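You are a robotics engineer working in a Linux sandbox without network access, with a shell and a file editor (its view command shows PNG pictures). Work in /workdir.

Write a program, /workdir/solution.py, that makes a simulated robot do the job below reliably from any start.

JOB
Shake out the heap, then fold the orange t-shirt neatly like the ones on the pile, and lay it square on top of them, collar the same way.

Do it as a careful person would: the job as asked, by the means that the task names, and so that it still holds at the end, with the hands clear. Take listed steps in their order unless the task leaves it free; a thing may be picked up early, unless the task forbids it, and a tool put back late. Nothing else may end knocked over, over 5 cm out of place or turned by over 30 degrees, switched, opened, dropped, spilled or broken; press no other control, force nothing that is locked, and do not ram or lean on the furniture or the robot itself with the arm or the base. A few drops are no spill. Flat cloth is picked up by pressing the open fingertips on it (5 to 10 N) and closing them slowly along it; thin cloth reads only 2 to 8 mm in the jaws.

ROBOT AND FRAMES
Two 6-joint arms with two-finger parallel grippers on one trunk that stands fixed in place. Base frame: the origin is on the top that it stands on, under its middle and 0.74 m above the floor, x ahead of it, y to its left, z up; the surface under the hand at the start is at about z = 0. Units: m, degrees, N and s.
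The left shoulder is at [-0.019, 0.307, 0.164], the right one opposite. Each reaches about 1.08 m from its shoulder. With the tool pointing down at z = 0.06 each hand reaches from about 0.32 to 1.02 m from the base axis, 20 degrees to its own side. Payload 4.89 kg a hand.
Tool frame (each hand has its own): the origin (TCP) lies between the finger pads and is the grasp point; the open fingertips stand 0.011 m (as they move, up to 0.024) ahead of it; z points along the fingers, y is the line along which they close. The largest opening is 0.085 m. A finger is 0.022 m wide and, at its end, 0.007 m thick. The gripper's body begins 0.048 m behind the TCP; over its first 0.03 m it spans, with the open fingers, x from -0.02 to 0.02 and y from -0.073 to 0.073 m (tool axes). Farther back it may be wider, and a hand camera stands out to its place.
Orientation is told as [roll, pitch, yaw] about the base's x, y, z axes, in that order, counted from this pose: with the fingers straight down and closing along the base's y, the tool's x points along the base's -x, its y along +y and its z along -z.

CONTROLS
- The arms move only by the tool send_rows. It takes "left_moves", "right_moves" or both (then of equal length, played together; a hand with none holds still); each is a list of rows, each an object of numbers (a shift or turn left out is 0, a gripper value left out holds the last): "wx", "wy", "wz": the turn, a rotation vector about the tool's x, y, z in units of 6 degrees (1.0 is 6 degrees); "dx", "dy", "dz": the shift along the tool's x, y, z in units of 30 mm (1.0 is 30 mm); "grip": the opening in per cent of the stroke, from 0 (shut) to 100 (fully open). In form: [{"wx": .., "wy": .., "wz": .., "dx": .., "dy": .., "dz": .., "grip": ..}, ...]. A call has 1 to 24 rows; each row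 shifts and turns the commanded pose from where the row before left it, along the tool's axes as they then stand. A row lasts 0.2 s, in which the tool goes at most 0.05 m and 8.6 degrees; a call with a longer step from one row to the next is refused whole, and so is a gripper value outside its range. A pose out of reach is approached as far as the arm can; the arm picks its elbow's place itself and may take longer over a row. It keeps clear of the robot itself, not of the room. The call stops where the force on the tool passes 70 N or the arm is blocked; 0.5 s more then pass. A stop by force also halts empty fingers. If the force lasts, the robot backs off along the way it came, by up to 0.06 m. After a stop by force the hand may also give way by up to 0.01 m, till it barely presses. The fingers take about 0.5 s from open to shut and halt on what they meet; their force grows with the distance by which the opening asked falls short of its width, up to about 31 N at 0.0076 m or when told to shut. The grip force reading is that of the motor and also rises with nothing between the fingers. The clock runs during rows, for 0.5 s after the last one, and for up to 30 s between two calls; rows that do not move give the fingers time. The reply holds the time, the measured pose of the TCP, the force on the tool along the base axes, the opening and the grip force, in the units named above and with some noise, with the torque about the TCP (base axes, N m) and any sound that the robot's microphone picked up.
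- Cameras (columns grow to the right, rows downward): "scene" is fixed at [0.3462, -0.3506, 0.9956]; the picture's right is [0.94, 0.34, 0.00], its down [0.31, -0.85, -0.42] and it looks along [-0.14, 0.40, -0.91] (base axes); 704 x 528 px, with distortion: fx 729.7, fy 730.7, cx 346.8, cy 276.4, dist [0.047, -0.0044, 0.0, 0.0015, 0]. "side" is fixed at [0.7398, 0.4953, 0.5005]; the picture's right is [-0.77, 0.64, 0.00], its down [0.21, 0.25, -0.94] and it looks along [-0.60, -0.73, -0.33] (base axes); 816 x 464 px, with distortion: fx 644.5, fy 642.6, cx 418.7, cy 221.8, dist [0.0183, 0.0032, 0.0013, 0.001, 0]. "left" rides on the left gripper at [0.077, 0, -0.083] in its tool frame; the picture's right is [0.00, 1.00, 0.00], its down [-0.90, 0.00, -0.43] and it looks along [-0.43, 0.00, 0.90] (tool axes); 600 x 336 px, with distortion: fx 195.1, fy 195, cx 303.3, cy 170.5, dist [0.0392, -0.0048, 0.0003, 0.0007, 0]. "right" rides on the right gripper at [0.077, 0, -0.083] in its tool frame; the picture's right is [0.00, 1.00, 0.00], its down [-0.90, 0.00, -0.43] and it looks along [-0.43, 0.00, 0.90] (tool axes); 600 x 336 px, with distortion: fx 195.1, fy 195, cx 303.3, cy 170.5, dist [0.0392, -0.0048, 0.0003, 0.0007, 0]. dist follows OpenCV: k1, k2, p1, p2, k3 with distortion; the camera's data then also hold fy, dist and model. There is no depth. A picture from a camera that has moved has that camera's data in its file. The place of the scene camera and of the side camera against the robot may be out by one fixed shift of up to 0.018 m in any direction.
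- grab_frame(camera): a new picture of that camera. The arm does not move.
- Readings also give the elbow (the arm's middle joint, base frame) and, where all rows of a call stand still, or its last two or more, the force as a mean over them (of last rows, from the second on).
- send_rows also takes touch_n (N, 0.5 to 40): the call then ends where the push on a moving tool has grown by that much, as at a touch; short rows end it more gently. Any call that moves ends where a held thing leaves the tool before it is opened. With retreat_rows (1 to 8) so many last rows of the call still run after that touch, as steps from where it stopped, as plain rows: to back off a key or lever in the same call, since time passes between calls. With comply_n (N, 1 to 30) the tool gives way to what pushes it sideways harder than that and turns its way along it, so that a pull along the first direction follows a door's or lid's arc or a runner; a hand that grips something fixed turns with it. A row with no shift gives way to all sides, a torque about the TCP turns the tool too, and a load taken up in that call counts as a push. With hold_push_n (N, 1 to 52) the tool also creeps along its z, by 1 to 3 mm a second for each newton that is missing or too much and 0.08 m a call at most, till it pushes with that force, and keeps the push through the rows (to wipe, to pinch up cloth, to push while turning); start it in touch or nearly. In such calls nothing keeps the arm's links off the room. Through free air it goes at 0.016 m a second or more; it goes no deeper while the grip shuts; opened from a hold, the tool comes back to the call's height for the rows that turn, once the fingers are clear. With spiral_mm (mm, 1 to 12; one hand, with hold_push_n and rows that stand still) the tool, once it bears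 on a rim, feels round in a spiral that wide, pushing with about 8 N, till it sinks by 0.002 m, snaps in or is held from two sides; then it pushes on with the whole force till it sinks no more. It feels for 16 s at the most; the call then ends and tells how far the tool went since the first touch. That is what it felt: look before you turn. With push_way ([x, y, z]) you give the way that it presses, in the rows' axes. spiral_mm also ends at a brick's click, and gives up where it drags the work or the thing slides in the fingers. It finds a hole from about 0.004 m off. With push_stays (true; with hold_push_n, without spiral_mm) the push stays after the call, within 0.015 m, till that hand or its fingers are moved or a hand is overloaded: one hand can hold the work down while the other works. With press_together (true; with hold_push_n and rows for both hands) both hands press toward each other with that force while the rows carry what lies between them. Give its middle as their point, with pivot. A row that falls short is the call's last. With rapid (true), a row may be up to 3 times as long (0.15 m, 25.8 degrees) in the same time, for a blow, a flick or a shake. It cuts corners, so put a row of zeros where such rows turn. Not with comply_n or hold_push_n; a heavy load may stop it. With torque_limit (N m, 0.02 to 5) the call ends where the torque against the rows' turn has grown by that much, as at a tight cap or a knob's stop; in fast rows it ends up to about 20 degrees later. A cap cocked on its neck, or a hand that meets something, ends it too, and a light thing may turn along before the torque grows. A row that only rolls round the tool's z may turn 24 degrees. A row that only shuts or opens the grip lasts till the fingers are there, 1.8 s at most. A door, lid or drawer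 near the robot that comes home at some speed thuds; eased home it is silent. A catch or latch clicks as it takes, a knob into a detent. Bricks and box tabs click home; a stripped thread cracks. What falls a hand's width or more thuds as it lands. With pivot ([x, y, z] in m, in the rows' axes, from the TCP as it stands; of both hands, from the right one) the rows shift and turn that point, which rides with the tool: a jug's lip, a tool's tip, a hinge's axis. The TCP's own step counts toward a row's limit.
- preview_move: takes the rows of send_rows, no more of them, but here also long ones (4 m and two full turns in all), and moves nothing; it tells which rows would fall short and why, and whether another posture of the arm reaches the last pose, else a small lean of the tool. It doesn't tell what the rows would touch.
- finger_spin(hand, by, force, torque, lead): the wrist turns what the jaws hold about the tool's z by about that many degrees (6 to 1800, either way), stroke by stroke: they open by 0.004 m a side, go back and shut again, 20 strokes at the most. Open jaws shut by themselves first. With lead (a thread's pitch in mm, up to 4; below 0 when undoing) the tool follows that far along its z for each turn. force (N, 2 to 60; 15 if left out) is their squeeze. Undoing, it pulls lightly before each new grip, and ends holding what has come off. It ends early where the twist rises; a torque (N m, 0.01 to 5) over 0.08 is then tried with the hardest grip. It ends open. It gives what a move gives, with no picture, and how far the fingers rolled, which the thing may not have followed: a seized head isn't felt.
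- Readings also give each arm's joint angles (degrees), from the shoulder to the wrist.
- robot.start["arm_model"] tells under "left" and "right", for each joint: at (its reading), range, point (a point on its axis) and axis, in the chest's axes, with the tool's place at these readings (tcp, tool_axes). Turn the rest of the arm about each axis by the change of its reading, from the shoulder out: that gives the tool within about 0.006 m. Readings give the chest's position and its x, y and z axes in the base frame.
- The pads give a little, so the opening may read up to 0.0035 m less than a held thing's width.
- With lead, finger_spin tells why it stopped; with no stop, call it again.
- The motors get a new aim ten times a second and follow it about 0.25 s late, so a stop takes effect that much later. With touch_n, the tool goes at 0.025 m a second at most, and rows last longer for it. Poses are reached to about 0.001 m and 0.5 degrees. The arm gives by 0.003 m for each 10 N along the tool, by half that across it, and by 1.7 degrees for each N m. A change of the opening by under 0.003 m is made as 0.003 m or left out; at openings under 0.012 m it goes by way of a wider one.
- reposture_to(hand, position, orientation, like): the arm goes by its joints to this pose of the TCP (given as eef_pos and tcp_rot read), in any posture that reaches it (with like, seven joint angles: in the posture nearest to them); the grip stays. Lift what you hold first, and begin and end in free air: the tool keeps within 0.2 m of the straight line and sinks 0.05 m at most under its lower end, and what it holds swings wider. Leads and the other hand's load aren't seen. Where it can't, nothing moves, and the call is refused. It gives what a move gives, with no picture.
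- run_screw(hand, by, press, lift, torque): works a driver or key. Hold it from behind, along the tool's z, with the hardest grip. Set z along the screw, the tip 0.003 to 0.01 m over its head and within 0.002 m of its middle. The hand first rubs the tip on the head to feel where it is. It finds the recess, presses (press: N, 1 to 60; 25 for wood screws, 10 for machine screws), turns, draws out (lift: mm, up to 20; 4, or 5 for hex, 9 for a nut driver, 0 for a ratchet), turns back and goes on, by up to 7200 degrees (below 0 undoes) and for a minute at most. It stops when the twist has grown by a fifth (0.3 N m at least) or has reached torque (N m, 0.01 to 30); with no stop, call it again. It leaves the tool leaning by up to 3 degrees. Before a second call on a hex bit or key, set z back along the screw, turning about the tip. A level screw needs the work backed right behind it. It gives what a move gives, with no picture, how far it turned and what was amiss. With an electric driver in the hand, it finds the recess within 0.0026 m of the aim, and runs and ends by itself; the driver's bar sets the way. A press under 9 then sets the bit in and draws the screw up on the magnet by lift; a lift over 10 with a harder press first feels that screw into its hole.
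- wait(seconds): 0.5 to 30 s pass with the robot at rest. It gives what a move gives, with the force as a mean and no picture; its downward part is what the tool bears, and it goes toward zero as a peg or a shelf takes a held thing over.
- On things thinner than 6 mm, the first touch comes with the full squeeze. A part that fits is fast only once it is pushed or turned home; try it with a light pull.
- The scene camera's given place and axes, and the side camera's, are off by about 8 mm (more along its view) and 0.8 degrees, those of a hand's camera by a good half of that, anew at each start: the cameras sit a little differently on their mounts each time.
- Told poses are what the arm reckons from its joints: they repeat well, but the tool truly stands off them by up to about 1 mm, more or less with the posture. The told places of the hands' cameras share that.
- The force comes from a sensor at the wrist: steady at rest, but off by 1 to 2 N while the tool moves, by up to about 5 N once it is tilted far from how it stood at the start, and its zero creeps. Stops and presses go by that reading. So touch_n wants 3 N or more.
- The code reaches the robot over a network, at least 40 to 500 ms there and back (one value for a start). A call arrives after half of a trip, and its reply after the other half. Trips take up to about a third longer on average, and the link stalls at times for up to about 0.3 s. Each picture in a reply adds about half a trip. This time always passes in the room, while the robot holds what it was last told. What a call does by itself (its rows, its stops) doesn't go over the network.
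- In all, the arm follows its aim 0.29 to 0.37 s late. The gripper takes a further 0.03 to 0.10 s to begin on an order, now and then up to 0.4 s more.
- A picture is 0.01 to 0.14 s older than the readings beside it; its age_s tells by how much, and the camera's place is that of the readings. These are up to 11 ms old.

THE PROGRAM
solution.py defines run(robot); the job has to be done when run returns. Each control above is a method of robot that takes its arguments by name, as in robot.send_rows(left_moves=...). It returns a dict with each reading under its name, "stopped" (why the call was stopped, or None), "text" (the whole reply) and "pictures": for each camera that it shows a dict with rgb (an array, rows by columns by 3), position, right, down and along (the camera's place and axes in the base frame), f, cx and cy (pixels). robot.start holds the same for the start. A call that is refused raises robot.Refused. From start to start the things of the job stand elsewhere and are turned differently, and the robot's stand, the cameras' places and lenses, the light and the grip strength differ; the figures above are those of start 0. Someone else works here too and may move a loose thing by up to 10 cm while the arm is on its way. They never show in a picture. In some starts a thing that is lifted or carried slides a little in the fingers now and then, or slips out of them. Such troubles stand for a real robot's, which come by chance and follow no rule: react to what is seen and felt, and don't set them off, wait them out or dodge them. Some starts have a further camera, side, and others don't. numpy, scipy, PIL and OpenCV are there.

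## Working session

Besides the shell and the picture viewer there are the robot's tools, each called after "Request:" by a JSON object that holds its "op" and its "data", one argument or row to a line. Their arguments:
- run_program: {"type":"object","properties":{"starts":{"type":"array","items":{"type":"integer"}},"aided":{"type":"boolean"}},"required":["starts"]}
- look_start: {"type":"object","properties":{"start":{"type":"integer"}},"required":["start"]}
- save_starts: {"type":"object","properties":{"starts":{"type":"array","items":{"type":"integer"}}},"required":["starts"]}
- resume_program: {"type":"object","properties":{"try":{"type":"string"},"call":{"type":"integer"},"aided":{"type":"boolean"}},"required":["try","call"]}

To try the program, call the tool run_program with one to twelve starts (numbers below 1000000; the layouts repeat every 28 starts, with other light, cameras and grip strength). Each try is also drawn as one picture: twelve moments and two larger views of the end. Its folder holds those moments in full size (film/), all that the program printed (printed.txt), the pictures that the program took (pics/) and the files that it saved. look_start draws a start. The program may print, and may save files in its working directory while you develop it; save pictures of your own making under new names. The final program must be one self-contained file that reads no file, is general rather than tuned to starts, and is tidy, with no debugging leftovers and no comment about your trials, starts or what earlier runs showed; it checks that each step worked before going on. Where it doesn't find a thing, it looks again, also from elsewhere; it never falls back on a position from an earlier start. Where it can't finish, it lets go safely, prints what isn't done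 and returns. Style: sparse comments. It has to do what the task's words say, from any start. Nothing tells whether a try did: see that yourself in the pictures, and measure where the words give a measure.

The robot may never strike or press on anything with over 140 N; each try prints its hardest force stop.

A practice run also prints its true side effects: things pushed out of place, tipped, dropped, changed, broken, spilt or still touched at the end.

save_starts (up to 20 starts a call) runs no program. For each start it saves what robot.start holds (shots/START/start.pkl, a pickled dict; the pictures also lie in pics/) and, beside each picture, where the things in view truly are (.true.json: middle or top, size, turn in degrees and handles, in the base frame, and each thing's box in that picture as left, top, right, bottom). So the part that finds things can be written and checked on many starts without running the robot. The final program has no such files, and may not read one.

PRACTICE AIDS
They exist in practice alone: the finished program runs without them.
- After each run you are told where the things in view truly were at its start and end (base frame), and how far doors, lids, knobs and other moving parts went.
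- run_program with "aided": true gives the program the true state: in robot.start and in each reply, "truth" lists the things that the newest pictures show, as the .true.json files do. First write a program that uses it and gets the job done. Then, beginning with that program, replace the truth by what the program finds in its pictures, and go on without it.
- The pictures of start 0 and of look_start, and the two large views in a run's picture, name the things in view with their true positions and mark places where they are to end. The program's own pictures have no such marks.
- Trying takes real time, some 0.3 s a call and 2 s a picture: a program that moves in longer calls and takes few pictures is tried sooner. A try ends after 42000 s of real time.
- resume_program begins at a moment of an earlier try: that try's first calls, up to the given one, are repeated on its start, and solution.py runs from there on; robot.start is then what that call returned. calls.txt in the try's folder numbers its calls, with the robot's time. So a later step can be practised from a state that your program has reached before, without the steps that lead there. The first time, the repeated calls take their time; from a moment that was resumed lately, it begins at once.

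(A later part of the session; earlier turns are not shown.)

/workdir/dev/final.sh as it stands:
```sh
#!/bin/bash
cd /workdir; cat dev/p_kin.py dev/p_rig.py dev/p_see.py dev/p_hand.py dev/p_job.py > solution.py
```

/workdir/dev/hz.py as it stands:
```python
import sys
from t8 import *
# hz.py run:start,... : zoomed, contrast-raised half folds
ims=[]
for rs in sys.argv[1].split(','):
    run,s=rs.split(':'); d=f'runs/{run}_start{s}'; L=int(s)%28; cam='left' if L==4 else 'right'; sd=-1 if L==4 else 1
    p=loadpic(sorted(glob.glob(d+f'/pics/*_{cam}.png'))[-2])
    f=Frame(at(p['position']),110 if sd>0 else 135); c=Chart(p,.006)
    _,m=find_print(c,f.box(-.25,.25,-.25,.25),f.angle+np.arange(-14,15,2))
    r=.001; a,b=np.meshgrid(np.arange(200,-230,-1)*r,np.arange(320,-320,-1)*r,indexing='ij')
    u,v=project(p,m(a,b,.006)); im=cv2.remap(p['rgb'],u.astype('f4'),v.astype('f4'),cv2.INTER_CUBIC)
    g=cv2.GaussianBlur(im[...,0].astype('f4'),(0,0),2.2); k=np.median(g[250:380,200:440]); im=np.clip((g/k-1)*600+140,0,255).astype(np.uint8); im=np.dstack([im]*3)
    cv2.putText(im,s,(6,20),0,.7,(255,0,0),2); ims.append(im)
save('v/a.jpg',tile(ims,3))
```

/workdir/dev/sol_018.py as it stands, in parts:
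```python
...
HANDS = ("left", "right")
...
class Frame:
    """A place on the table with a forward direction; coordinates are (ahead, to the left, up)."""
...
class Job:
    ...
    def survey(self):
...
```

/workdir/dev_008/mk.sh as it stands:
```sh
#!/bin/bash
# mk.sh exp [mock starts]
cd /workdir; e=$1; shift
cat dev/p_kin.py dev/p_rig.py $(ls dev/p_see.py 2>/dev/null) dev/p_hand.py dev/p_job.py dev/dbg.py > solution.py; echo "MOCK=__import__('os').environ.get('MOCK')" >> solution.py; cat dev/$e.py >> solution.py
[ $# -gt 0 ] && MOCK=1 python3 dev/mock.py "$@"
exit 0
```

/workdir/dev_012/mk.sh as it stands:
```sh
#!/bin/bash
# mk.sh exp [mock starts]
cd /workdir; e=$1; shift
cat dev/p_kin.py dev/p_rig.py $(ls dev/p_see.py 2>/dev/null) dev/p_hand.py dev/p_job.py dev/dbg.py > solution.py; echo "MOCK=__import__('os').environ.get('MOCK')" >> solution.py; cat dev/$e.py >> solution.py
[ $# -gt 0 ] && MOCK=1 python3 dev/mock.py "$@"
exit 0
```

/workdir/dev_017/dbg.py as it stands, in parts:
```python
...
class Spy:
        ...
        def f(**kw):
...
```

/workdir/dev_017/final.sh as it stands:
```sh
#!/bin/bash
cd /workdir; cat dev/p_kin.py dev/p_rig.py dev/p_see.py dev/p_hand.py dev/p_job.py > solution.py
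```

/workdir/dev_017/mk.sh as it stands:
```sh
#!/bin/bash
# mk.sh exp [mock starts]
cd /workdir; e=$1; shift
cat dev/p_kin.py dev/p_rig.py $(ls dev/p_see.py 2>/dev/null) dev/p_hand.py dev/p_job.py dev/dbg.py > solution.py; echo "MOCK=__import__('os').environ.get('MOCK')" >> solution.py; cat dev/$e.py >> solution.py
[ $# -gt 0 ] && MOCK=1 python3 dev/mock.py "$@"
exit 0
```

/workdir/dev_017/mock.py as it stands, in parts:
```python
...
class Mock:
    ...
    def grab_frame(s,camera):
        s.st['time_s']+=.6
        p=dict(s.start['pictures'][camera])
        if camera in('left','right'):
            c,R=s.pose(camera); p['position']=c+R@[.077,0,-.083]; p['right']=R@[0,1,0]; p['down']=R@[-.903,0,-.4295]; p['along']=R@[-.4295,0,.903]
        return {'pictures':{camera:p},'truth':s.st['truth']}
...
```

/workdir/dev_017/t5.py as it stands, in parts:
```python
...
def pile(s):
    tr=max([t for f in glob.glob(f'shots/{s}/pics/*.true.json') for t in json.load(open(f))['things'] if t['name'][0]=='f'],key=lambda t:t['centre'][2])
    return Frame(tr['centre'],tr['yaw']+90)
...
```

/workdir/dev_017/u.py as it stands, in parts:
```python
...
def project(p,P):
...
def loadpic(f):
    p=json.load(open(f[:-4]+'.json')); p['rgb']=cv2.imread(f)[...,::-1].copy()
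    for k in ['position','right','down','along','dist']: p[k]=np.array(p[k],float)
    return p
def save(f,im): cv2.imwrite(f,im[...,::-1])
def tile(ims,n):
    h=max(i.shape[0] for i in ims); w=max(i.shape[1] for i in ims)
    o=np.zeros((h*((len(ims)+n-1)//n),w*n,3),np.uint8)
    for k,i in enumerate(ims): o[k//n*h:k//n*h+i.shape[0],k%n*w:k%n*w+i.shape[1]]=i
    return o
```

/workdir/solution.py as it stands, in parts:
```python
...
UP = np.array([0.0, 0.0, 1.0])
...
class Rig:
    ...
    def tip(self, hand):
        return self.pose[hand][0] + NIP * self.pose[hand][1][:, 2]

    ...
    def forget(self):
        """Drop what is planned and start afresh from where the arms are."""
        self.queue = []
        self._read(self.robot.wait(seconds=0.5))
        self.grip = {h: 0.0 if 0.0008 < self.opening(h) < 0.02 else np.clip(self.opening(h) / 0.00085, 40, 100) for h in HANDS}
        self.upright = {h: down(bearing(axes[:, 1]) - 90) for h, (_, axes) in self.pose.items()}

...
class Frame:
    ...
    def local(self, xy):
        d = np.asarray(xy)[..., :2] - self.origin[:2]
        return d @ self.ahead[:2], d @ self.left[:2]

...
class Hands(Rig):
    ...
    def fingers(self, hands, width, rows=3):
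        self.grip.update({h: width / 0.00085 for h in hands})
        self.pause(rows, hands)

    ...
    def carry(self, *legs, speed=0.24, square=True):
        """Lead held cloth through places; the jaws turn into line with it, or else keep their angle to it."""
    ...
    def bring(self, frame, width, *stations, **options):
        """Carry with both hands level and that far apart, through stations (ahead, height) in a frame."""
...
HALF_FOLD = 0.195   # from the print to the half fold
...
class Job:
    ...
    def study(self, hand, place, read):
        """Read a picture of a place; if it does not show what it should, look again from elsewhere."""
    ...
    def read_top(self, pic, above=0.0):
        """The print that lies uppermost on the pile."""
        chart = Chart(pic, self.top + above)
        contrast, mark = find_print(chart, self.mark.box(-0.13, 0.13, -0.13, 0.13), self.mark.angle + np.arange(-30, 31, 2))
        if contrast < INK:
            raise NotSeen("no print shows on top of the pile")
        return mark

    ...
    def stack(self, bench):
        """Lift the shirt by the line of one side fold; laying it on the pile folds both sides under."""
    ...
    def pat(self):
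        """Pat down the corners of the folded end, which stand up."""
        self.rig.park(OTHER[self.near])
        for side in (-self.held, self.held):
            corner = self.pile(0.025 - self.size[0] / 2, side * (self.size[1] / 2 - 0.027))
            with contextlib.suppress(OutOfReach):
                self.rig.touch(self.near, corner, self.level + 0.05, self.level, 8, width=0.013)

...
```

View /workdir/v/a.jpg

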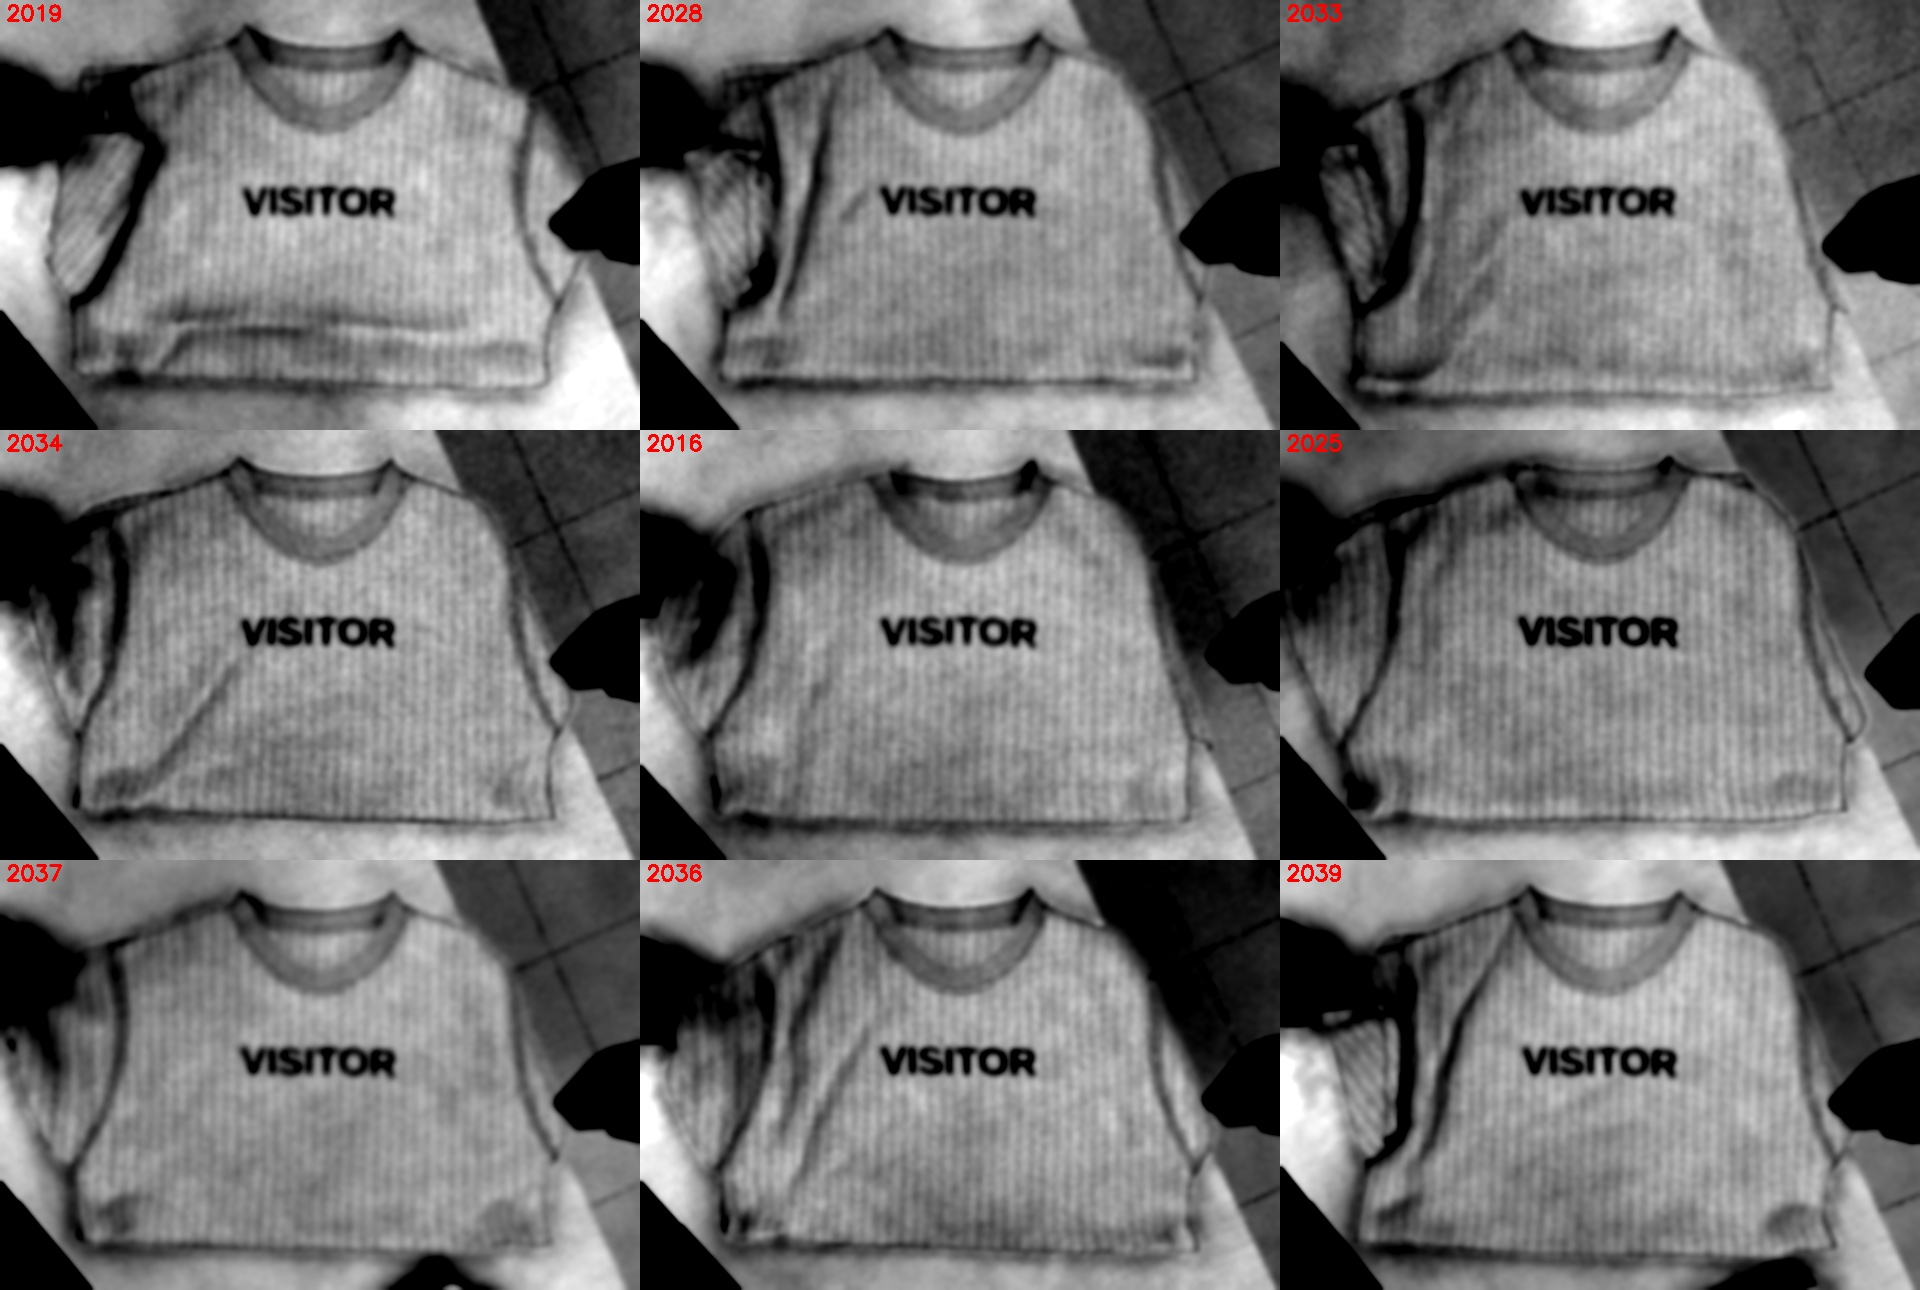

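```bash
cd /workdir && cat > dev/st.py <<'EOF'
import sys; sys.path.insert(0,'dev')
from t8 import *
from mock import Mock
# st.py run start : the survey's results as code, for resume harnesses
S={}; exec(open('dev/sol_018.py').read(),S)
s=sys.argv[2]; d=f'runs/{sys.argv[1]}_start{s}'; L=int(s)%28; near='left' if L==4 else 'right'
P={h:[loadpic(f) for f in sorted(glob.glob(d+f'/pics/*_{h}.png'))][1:] for h in HANDS}
m=Mock(L,S); m.grab_frame=lambda camera: {'pictures':{camera:P[camera].pop(0)}}
j=S['Job'](m); j.survey()
F=lambda f:'Frame((%.5f,%.5f),%.3f)'%(*f.origin[:2],f.angle)
print(f"""def restore(job):
    job.edge={j.edge:.4f}; job.side={j.side}; job.near='{j.near}'; job.table=Frame((0,0),{j.table.angle:.2f},job.side); job.middle=job.table(job.edge-.245,-.235); job.rig.rim=job.table.ahead,job.edge
    job.top={j.top:.4f}; job.level=.0395; job.rig.bias[job.near]=np.array({[round(float(x),5) for x in j.rig.bias[near]]}); job.pile={F(j.pile)}; job.size=np.array({[round(float(x),4) for x in j.size]}); job.mark={F(j.mark)}; job.held={j.held}""")
EOF
python3 dev/st.py 018 2028 | tee dev/s2028.py; dev/mk.sh d1; MOCK=1 python3 dev/mock.py 12 | sed -n '/== halve/,$p' | cut -c1-140; sed -n 44,58p runs/018_start2028/calls.txt
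```

```text
def restore(job):
    job.edge=0.4410; job.side=1; job.near='right'; job.table=Frame((0,0),45.00,job.side); job.middle=job.table(job.edge-.245,-.235); job.rig.rim=job.table.ahead,job.edge
    job.top=0.0301; job.level=.0395; job.rig.bias[job.near]=np.array([-0.00255, 0.00417, -0.00068]); job.pile=Frame((0.54530,-0.37491),66.773); job.size=np.array([0.3473, 0.2703]); job.mark=Frame((0.54873,-0.36748),68.004); job.held=1
== halve
 53 send14 rapid t=123.5 r=4  |l 0.420 0.500 0.380 F0.0,0.0,0.0 o50.0 |r 0.324 0.073 0.400 F0.0,0.0,0.0 o85.0 open [0.12]
 54 grab_frame right
      T [[0.28, -0.051, 0.004], [0.225, -0.144, 0.002], [0.188, 0.022, 0.012], [0.311, -0.116, 0.001]] [0.12, -0.178, 0.005] open 0.12 top 0
 55 send7 rapid t=126.4 r=5  |l 0.243 0.238 0.024 F0.0,0.0,0.0 o55.0 |r 0.515 -0.034 0.024 F0.0,0.0,0.0 o55.0 open [0.12]
 56 send7 hold_ t=128.7 r=5  |l 0.243 0.238 0.024 F0.0,0.0,0.0 o6.0 |r 0.515 -0.034 0.024 F0.0,0.0,0.0 o6.0 open [0.12]
 57 send8 rapid t=131.2 r=6  |l 0.215 0.224 0.455 F0.0,0.0,0.0 o6.0 |r 0.488 -0.061 0.453 F0.0,0.0,0.0 o6.0 open [0.12]
 58 send17 rapid t=135.5 r=6  |l 0.433 0.308 0.412 F0.0,0.0,0.0 o6.0 |r 0.062 0.176 0.413 F0.0,0.0,0.0 o6.0 open [0.12]
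 59 send15 t=139.4 r=6  |l 0.559 -0.042 0.032 F0.0,0.0,0.0 o6.0 |r 0.193 -0.175 0.032 F0.0,0.0,0.0 o6.0 open [0.12]
 60 send3 t=140.9 r=6  |l 0.559 -0.042 0.032 F0.0,0.0,0.0 o40.0 |r 0.193 -0.175 0.032 F0.0,0.0,0.0 o40.0 open [0.12]
== track_pile
 61 send18 rapid t=145.4 r=6  |l 0.420 0.500 0.380 F0.0,0.0,0.0 o40.0 |r 0.601 -0.366 0.400 F0.0,0.0,0.0 o85.0 open [0.12]
 62 grab_frame right
      T [[0.28, -0.051, 0.004], [0.225, -0.144, 0.002], [0.188, 0.022, 0.012], [0.311, -0.116, 0.001]] [0.12, -0.178, 0.005] open 0.12 top 0
== stack
 63 send6 rapid t=148.1 r=6  |l 0.420 0.500 0.380 F0.0,0.0,0.0 o40.0 |r 0.318 0.076 0.400 F0.0,0.0,0.0 o85.0 open [0.12]
 64 grab_frame right
      T [[0.28, -0.051, 0.004], [0.225, -0.144, 0.002], [0.188, 0.022, 0.012], [0.311, -0.116, 0.001]] [0.12, -0.178, 0.005] open 0.12 top 0
 65 send9 rapid t=151.4 r=6  |l 0.156 0.086 0.024 F0.0,0.0,0.0 o55.0 |r 0.242 -0.149 0.024 F0.0,0.0,0.0 o55.0 open [0.12]
 66 send7 hold_ t=153.7 r=6  |l 0.156 0.086 0.024 F0.0,0.0,0.0 o6.0 |r 0.242 -0.149 0.024 F0.0,0.0,0.0 o6.0 open [0.12]
 67 send14 rapid t=157.4 r=7  |l 0.227 0.120 0.578 F0.0,0.0,0.0 o6.0 |r 0.311 -0.128 0.578 F0.0,0.0,0.0 o6.0 open [0.12]
 68 send13 t=160.9 r=7  |l 0.500 -0.238 0.582 F0.0,0.0,0.0 o6.0 |r 0.411 -0.481 0.589 F0.0,0.0,0.0 o6.0 open [0.12]
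 69 send12 t=164.2 r=7  |l 0.715 -0.331 0.314 F0.0,0.0,0.0 o6.0 |r 0.642 -0.579 0.337 F0.0,0.0,0.0 o6.0 open [0.12]
 70 send16 t=168.3 r=7  |l 0.477 -0.237 0.087 F0.0,0.0,0.0 o6.0 |r 0.383 -0.468 0.087 F0.0,0.0,0.0 o6.0 open [0.12]
 71 send3 t=169.8 r=7  |l 0.477 -0.237 0.087 F0.0,0.0,0.0 o40.0 |r 0.383 -0.468 0.087 F0.0,0.0,0.0 o40.0 open [0.12]
== pat
 72 send19 rapid t=174.5 r=7  |l 0.420 0.500 0.380 F0.0,0.0,0.0 o40.0 |r 0.590 -0.551 0.113 F0.0,0.0,0.0 o13.0 open [0.12]
 73 send9 touch t=177.2 r=7  |l 0.420 0.500 0.380 F0.0,0.0,0.0 o40.0 |r 0.590 -0.551 0.063 F0.0,0.0,0.0 o13.0 open [0.12]
 74 send10 rapid t=180.1 r=7  |l 0.420 0.500 0.380 F0.0,0.0,0.0 o40.0 |r 0.389 -0.466 0.113 F0.0,0.0,0.0 o13.0 open [0.12]
 75 send9 touch t=182.8 r=7  |l 0.420 0.500 0.380 F0.0,0.0,0.0 o40.0 |r 0.389 -0.466 0.063 F0.0,0.0,0.0 o13.0 open [0.12]
 76 send9 rapid t=185.5 r=7  |l 0.420 0.500 0.380 F0.0,0.0,0.0 o40.0 |r 0.601 -0.366 0.400 F0.0,0.0,0.0 o85.0 open [0.12]
 77 grab_frame right
      T [[0.28, -0.051, 0.004], [0.225, -0.144, 0.002], [0.188, 0.022, 0.012], [0.311, -0.116, 0.001]] [0.12, -0.178, 0.005] open 0.12 top 0
== check
12 t=186 ok
44 112.1 s send_rows
45 113.6 s send_rows
46 117.4 s send_rows
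47 117.5 s grab_frame
48 121.2 s send_rows
49 124.9 s send_rows
50 127.8 s send_rows
51 131.9 s send_rows
52 135.7 s send_rows
53 137.6 s send_rows
54 142.0 s send_rows
55 142.1 s grab_frame
56 146.8 s send_rows
57 146.9 s grab_frame
58 151.0 s send_rows
```

```bash
cd /workdir && cat > dev/r2b.py <<'EOF'
SWEEP=0.05
def run(robot):
    import pickle,traceback
    out=_sys.stdout; _sys.stdout=open('log.txt','w')
    spy=Spy(robot); job=Job(spy); rig=job.rig; notes=[]
    restore(job); rig.forget()
    def snap(*cams):
        rig.send()
        for c in cams: spy.grab_frame(camera=c)
    try:
        bench=job.bench(); back,width,hang=Frame(bench.origin,bench.angle+180),.39,HALF_FOLD+.16
        rig.bring(back, width, (-hang - 0.01, hang - 0.01), (-0.22, 0.22), (-0.1, 0.11), (-0.035, 0.025), (-0.012, 0.012), speed=0.2, square=False)
        snap('left','side')
        rig.fingers(HANDS,.04); snap('left','right','side')
        rig.carry({h:rig.tip(h)+.008*UP for h in HANDS},{h:rig.tip(h)+.008*UP+SWEEP*back.ahead for h in HANDS},speed=.08,square=False); snap('left','right','side')
        rig.carry({h:rig.tip(h)+.1*UP for h in HANDS},square=False); snap('left','right','side')
        send=spy.send_rows
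        def send_rows(**kw):
            q=send(**kw)
            if 0<q['left_opening']<.02 and 0<q['right_opening']<.02 and q['left_eef_pos'][2]>.05:
                for c in ('scene','side'): spy.grab_frame(camera=c)
            return q
        spy.send_rows=send_rows
        job.stack(bench); notes.append(spy.tr['top_z'])
        job.study(job.near,job.pile.origin,lambda p: job.read_top(p,.025))
        job.pat()
        m=job.study(job.near,job.pile.origin,lambda p: job.read_top(p,.025)); notes+=[spy.tr['top_z'],np.round(job.mark.local(m.origin),3),round(m.angle-job.mark.angle,1)]
    except Exception as e:
        traceback.print_exc(file=_sys.stdout); notes.append('FAILED %r'%e)
    _sys.stdout.close(); _sys.stdout=out; print(notes)
EOF
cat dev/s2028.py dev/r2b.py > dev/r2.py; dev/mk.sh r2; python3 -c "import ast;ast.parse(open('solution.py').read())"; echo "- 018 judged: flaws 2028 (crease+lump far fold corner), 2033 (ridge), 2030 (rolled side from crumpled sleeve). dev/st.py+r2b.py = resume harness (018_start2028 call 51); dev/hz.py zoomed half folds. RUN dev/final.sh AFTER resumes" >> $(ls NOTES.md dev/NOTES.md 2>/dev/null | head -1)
```

```text
(no output)
```

Request:
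{"op": "resume_program", "data": {
  "try": "018_start2028",
  "call": 51,
  "aided": true
}}

```text
start 2028: the program ran to its end; ended at 195 s after 41 calls; force stops 0; side effects: none; picture: runs/019_start2028/film.png
truly, at the start (base frame, m): orange t-shirt middle [0.22, -0.123, 0.044], its own corners (two of the hem, then the upper outer ends) [[0.28, -0.051, 0.004], [0.225, -0.144, 0.002], [0.188, 0.022, 0.012], [0.311, -0.116, 0.001]], the middle of its top edge [0.12, -0.178, 0.005], 12% lying open; folded orange t-shirt middle [0.548, -0.371, 0.029], turned -23.0 degrees; folded orange t-shirt middle [0.548, -0.373, 0.009], turned -25.0 degrees
truly, at the end (base frame, m): orange t-shirt middle [0.539, -0.389, 0.052], its own corners (two of the hem, then the upper outer ends) [[0.557, -0.215, 0.041], [0.628, -0.284, 0.04], [0.507, -0.351, 0.04], [0.603, -0.357, 0.059]], the middle of its top edge [0.615, -0.227, 0.041], 29% lying open; folded orange t-shirt middle [0.548, -0.371, 0.029], turned -23.0 degrees; folded orange t-shirt middle [0.548, -0.373, 0.009], turned -25.0 degrees
[0.098, 0.082, array([-0.004, -0.001]), np.float64(-1.3)]
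```

```bash
cd /workdir; dev/final.sh; ls runs/019_start2028/pics | grep png | tr '\n' ' '; cut -c1-150 runs/019_start2028/log.txt | grep -v "^      T"; cat dev/show.py
```

```text
074_left.png 075_side.png 077_left.png 078_right.png 079_side.png 081_left.png 082_right.png 083_side.png 085_left.png 086_right.png 088_side.png 090_right.png 095_scene.png 096_side.png 098_scene.png 099_side.png 101_scene.png 102_side.png 104_scene.png 105_side.png 108_right.png 116_right.png   1 wait0 secon t=132.9 r=19  |l 0.443 0.287 0.411 F-1.2,-1.4,-0.3 o3.6 |r 0.072 0.158 0.411 F0.9,0.5,-1.0 o3.6 open [0.11]
  2 send15 t=137.0 r=84  |l 0.570 -0.061 0.032 F-0.6,1.8,4.9 o4.4 |r 0.203 -0.195 0.033 F0.1,1.7,5.0 o4.0 open [0.46]
  3 grab_frame left
  4 grab_frame side
  5 send3 t=139.5 r=129  |l 0.570 -0.061 0.032 F-0.5,0.3,0.7 o40.0 |r 0.203 -0.195 0.033 F0.6,-0.4,-0.1 o39.6 open [0.47]
  6 grab_frame left
  7 grab_frame right
  8 grab_frame side
  9 send4 t=141.5 r=155  |l 0.586 -0.107 0.039 F-0.6,0.9,0.3 o40.0 |r 0.224 -0.238 0.040 F0.1,0.6,1.4 o40.0 open [0.47]
 10 grab_frame left
 11 grab_frame right
 12 grab_frame side
 13 send3 t=144.1 r=180  |l 0.586 -0.107 0.139 F0.2,-0.1,0.1 o40.0 |r 0.224 -0.240 0.140 F-0.4,0.1,1.0 o40.0 open [0.47]
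 14 grab_frame left
 15 grab_frame right
 16 grab_frame side
 17 send15 rapid t=148.2 r=186  |l 0.421 0.500 0.380 F-0.4,0.2,-0.5 o40.0 |r 0.332 0.055 0.401 F0.0,0.3,0.7 o85.3 open [0.47]
 18 grab_frame right
 19 send9 rapid t=152.4 r=197  |l 0.179 0.061 0.025 F0.0,0.3,3.2 o55.2 |r 0.267 -0.171 0.025 F-0.5,0.2,2.3 o55.5 open [0.47]
 20 send7 hold_ t=156.1 r=263  |l 0.179 0.060 0.029 F0.8,-0.2,7.5 o7.2 |r 0.268 -0.171 0.028 F-0.3,0.2,7.0 o7.6 open [0.44]
 21 send14 rapid t=160.2 r=328  |l 0.248 0.095 0.575 F0.0,0.6,-1.6 o7.2 |r 0.339 -0.149 0.576 F0.6,1.1,-1.2 o7.2 open [0.07]
 22 grab_frame scene
 23 grab_frame side
 24 send12 t=163.5 r=383  |l 0.500 -0.235 0.585 F0.1,2.1,-2.0 o6.8 |r 0.408 -0.476 0.590 F0.2,0.4,-0.5 o6.8 open [0.07]
 25 grab_frame scene
 26 grab_frame side
 27 send12 t=167.8 r=443  |l 0.714 -0.328 0.315 F-0.1,1.7,-1.6 o6.8 |r 0.639 -0.575 0.338 F-0.3,1.2,-0.3 o6.8 open [0.17]
 28 grab_frame scene
 29 grab_frame side
 30 send16 t=172.8 r=535  |l 0.480 -0.236 0.086 F0.2,0.1,0.4 o6.8 |r 0.381 -0.464 0.087 F0.4,0.6,1.2 o7.2 open [0.27]
 31 grab_frame scene
 32 grab_frame side
 33 send3 t=174.8 r=577  |l 0.480 -0.235 0.086 F0.0,0.5,0.0 o39.6 |r 0.381 -0.464 0.087 F0.2,-0.1,1.0 o40.0 open [0.28]
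 34 send16 rapid t=179.6 r=626  |l 0.422 0.500 0.379 F-0.1,0.7,-0.1 o39.6 |r 0.598 -0.373 0.401 F-1.1,-0.8,0.5 o85.3 open [0.28]
 35 grab_frame right
 36 send6 rapid t=184.4 r=669  |l 0.422 0.500 0.379 F0.3,0.1,0.1 o39.6 |r 0.586 -0.553 0.114 F-0.1,0.2,0.8 o13.2 open [0.28]
 37 send9 touch t=187.0 r=757 stopped in row 9 (right hand): the force on the tool changed by as much as was asked; the commanded pose now lies on the
      X ["stopped in row 9 (right hand): the force on the tool changed by as much as was asked; the commanded pose now lies on the row's line, as far 
 38 send10 rapid t=189.7 r=822  |l 0.422 0.500 0.379 F0.2,0.2,0.4 o39.6 |r 0.386 -0.469 0.113 F-0.1,0.2,0.1 o13.2 open [0.28]
 39 send9 touch t=192.5 r=879 stopped in row 9 (right hand): the force on the tool changed by as much as was asked; the commanded pose now lies on the
      X ["stopped in row 9 (right hand): the force on the tool changed by as much as was asked; the commanded pose now lies on the row's line, as far 
 40 send9 rapid t=195.2 r=924  |l 0.422 0.500 0.379 F0.0,0.2,0.2 o39.6 |r 0.597 -0.368 0.397 F-0.8,0.2,1.1 o85.3 open [0.29]
 41 grab_frame right
import sys
from u import *
# show.py out ncols scale files...
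out,n,sc=sys.argv[1],int(sys.argv[2]),float(sys.argv[3]); ims=[]
for f in sys.argv[4:]:
    im=cv2.imread(f)[...,::-1]; k=sc*336/im.shape[0] if sc>0 else -sc
    im=cv2.resize(im,None,fx=k,fy=k,interpolation=cv2.INTER_AREA if k<1 else cv2.INTER_CUBIC)
    t=f.split('/'); cv2.putText(im,(t[1].split('_')[-1] if len(t)>2 else '')+' '+t[-1][:-4],(4,16),0,.5,(255,255,0),1); ims.append(im)
save('v/'+out+'.jpg',tile(ims,n))
```

```bash
cd /workdir && P=runs/019_start2028/pics; python3 dev/show.py a 3 1.15 $P/077_left.png $P/081_left.png $P/085_left.png $P/078_right.png $P/082_right.png $P/086_right.png $P/079_side.png $P/083_side.png $P/088_side.png $P/090_right.png $P/108_right.png $P/116_right.png
```

```text
(no output)
```

View /workdir/v/a.jpg

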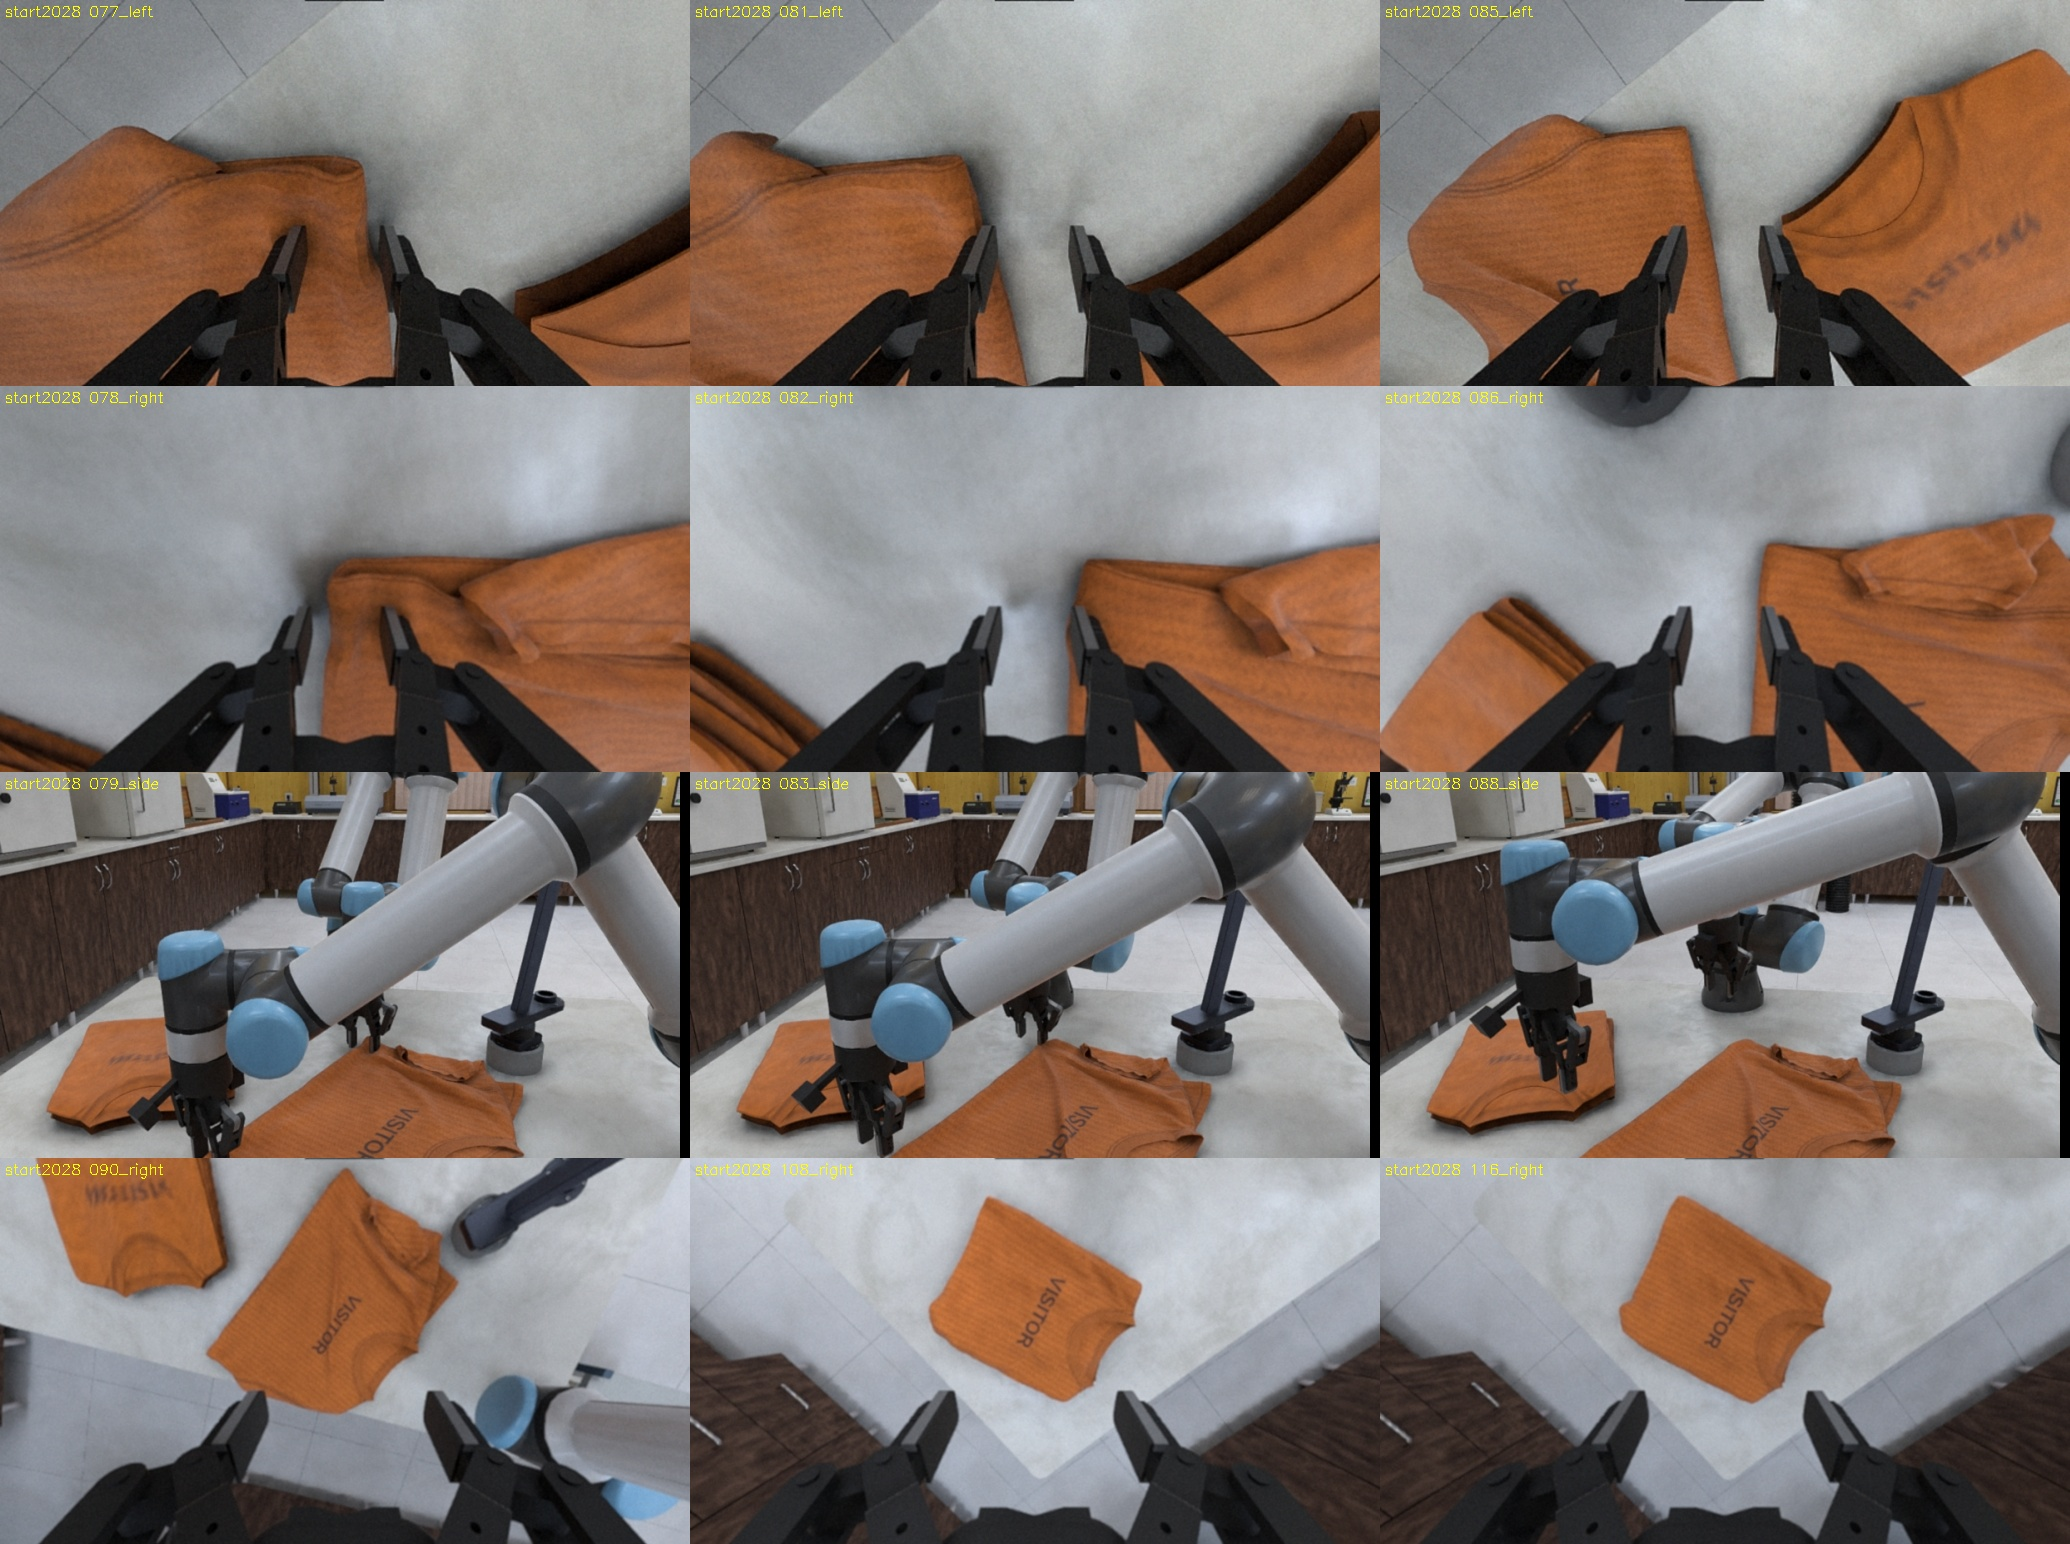

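```bash
cd /workdir && P=runs/019_start2028/pics; python3 - <<'EOF'
import sys; sys.path.insert(0,'dev')
from t8 import *
P='runs/019_start2028/pics/'
F=Frame((.548,-.371),67); ims=[]
for f in ('108_right.png','116_right.png'):
    p=loadpic(P+f); r=.0008; n=300; a,b=np.meshgrid(np.arange(n,-n,-1)*r,np.arange(n,-n,-1)*r,indexing='ij')
    u,v=project(p,F(a,b,.052)); im=cv2.remap(p['rgb'],u.astype('f4'),v.astype('f4'),cv2.INTER_CUBIC)
    g=im.astype(float); k=g[180:420,200:400].mean((0,1)); ims.append(np.clip((g-k)*1.9+k*1.05,0,255).astype(np.uint8))
for f in ('095_scene.png','096_side.png','099_side.png','101_scene.png','102_side.png','104_scene.png'):
    im=cv2.imread(P+f)[...,::-1]; 
    if 'side' in f: im=im[:,:464]
    else: im=im[:,88:616]
    ims.append(cv2.resize(im,(600,600),interpolation=cv2.INTER_CUBIC))
save('v/a.jpg',tile(ims,4))
EOF
```

```text
(no output)
```

View /workdir/v/a.jpg

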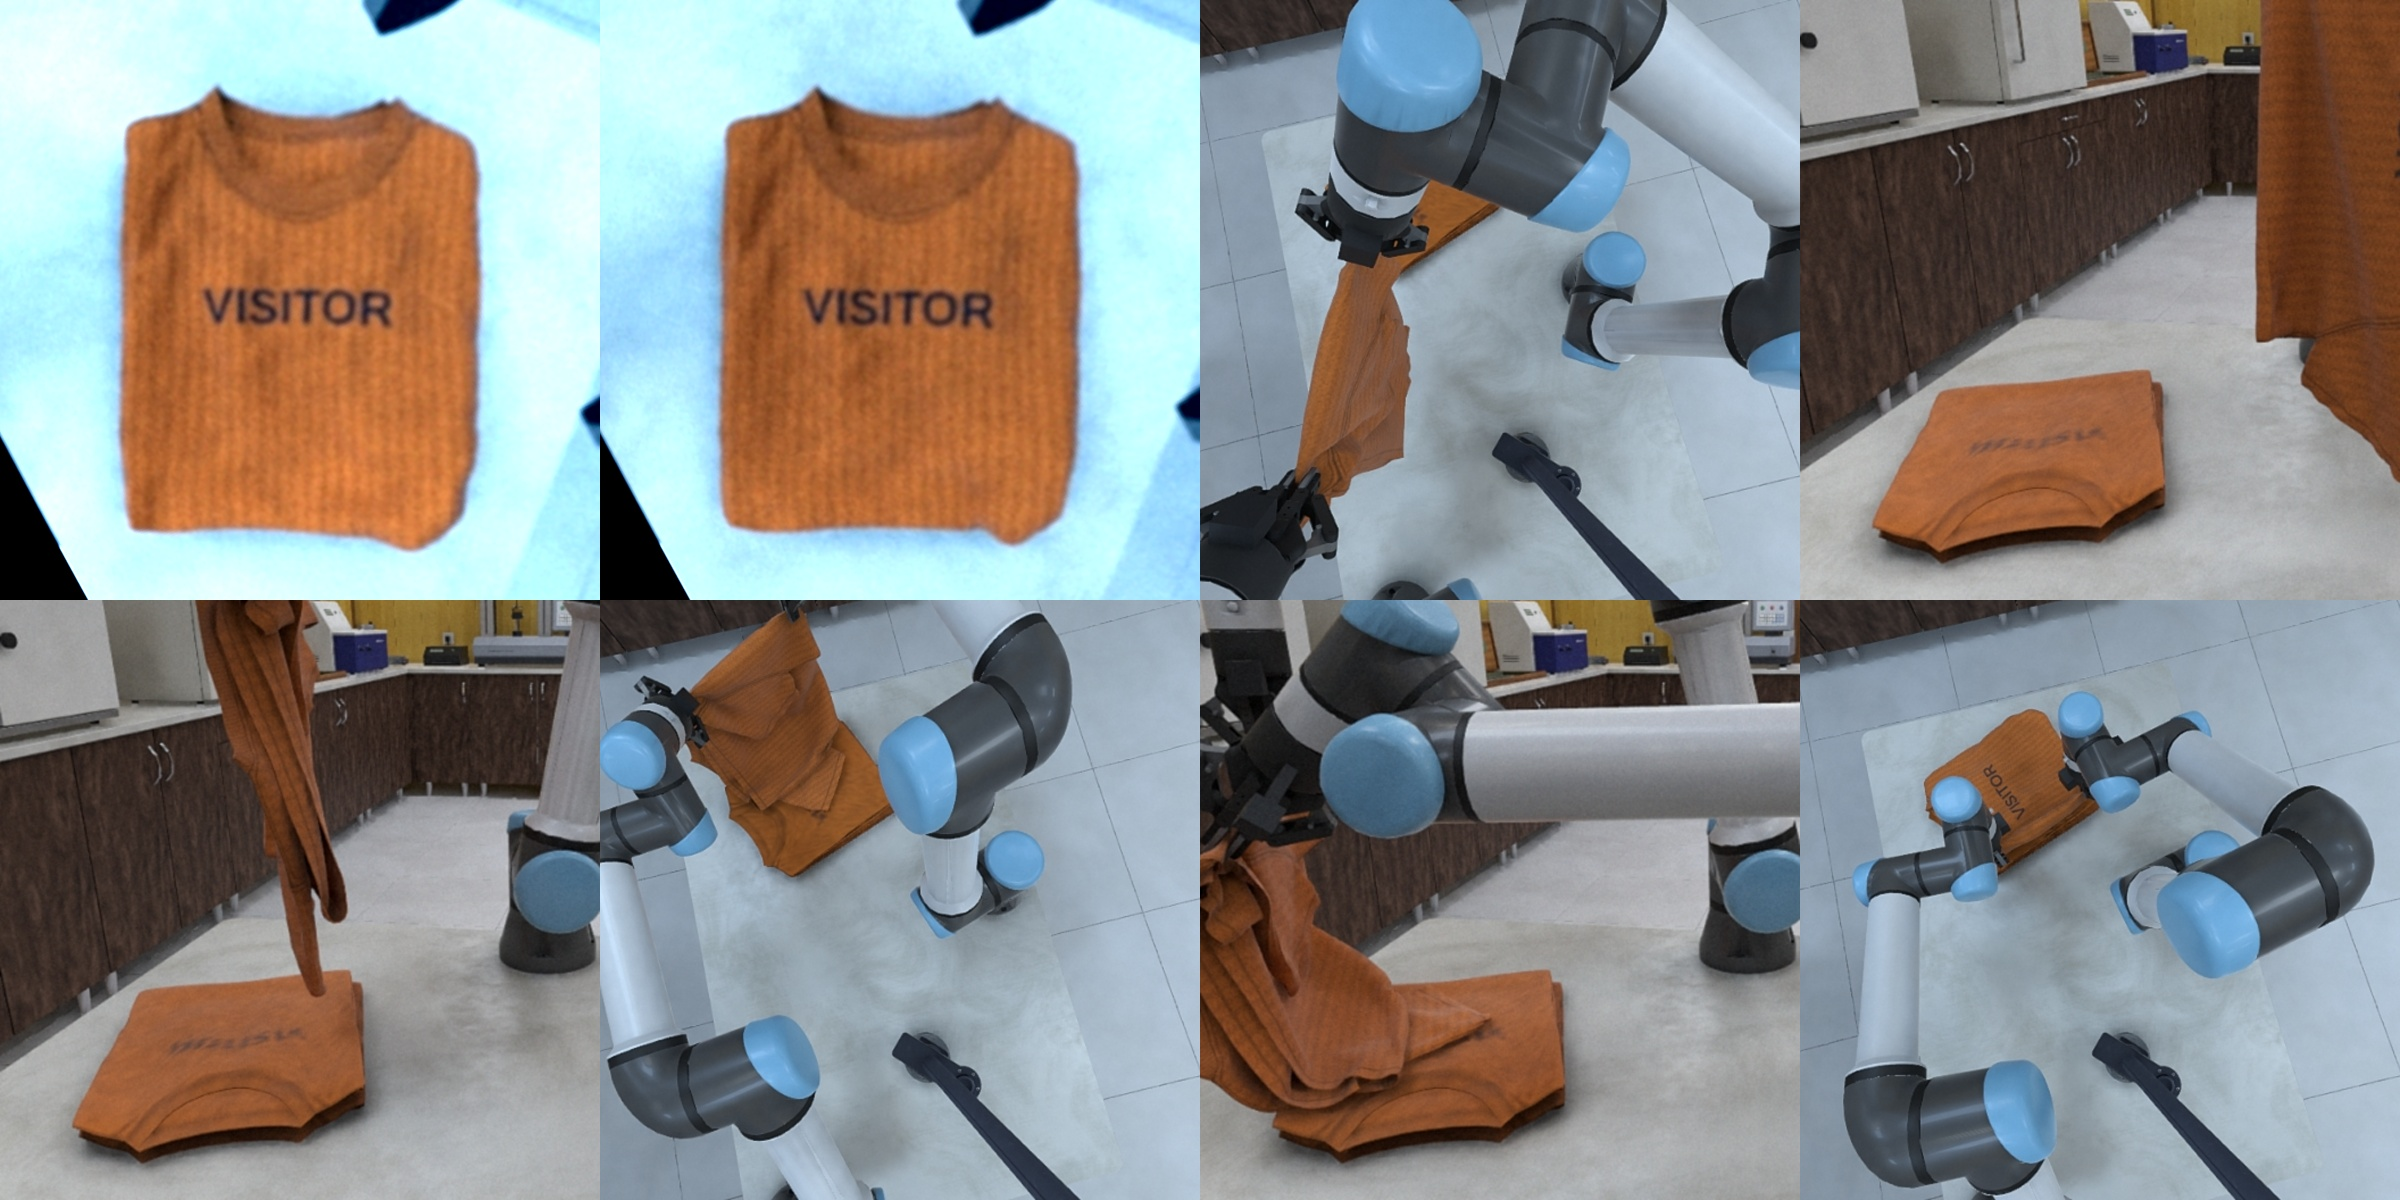

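```bash
cd /workdir && for d in runs/013_* runs/014_* runs/015_* runs/016_* runs/019_*; do [ -f $d/log.txt ] && echo $d $(grep -o "top [0-9.]*$" $d/log.txt | tail -5 | tr '\n' ' ') ; done; grep -n "def smooth" -A22 dev_014/d1.py dev_014/p_job.py dev/*.py | grep -v "p_see\|sol_" | head -60; grep -n -i "pat" dev_014/d1.py
```

```text
runs/013_start1009 top 0.036 top 0.041 top 0.041 top 0.084 top 0.084
runs/013_start1012 top 0.255 top 0.337 top 0.337 top 0.456 top 0.456
runs/013_start1013 top 0.04 top 0.043 top 0.043 top 0.087 top 0.087
runs/013_start1015 top 0.036 top 0.027 top 0.027 top 0.086 top 0.086
runs/013_start1016 top 0.034 top 0.031 top 0.031 top 0.089 top 0.089
runs/013_start1017 top 0.034 top 0.038 top 0.038 top 0.092 top 0.092
runs/013_start1019 top 0.039 top 0.039 top 0.039 top 0.091 top 0.091
runs/013_start1023 top 0.067 top 0.051 top 0.051 top 0.09 top 0.09
runs/013_start1028 top 0.047 top 0.035 top 0.035 top 0.096 top 0.096
runs/013_start1030 top 0.041 top 0.036 top 0.036 top 0.084 top 0.084
runs/013_start1032 top 0.037 top 0.048 top 0.048 top 0.099 top 0.099
runs/013_start1034 top 0.05 top 0.032 top 0.032 top 0.087 top 0.087
runs/014_start1008 top 0.036 top 0.036 top 0.094 top 0.079 top 0.079
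runs/014_start1010 top 0.038 top 0.038 top 0.089 top 0.072 top 0.072
runs/014_start1011 top 0.032 top 0.032 top 0.082 top 0.072 top 0.072
runs/014_start1012 top 0.032 top 0.032 top 0.102 top 0.087 top 0.087
runs/014_start1014 top 0.034 top 0.034 top 0.103 top 0.09 top 0.09
runs/014_start1020 top 0.245 top 0.32 top 0.32 top 0.435 top 0.435
runs/014_start1022 top 0.256 top 0.331 top 0.331 top 0.446 top 0.446
runs/014_start1025 top 0.25 top 0.325 top 0.326 top 0.435 top 0.435
runs/014_start1026 top 0.036 top 0.036 top 0.087 top 0.074 top 0.074
runs/014_start1029 top 0.032 top 0.032 top 0.085 top 0.075 top 0.075
runs/014_start1033 top 0.036 top 0.036 top 0.084 top 0.076 top 0.076
runs/014_start1040 top 0.029 top 0.029 top 0.098 top 0.083 top 0.083
runs/015_start1040 top 0.594 top 0.327 top 0.101 top 0.089 top 0.089
runs/016_start1040 top 0.591 top 0.326 top 0.092 top 0.08 top 0.08
runs/019_start2028 top 0.597 top 0.336 top 0.1 top 0.098 top 0.082
--
--
--
--
--
--
--
73:    def pats():
78:            print('PAT',a,b,spy.tr['top_z'],spy.tr['centre'],spy.tr['corners'])
97:        job.run(); notes.append('ok'); print('PAT0',spy.tr['top_z'],spy.tr['centre'],spy.tr['corners'])
98:        if P.get('pats',1): pats()
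```

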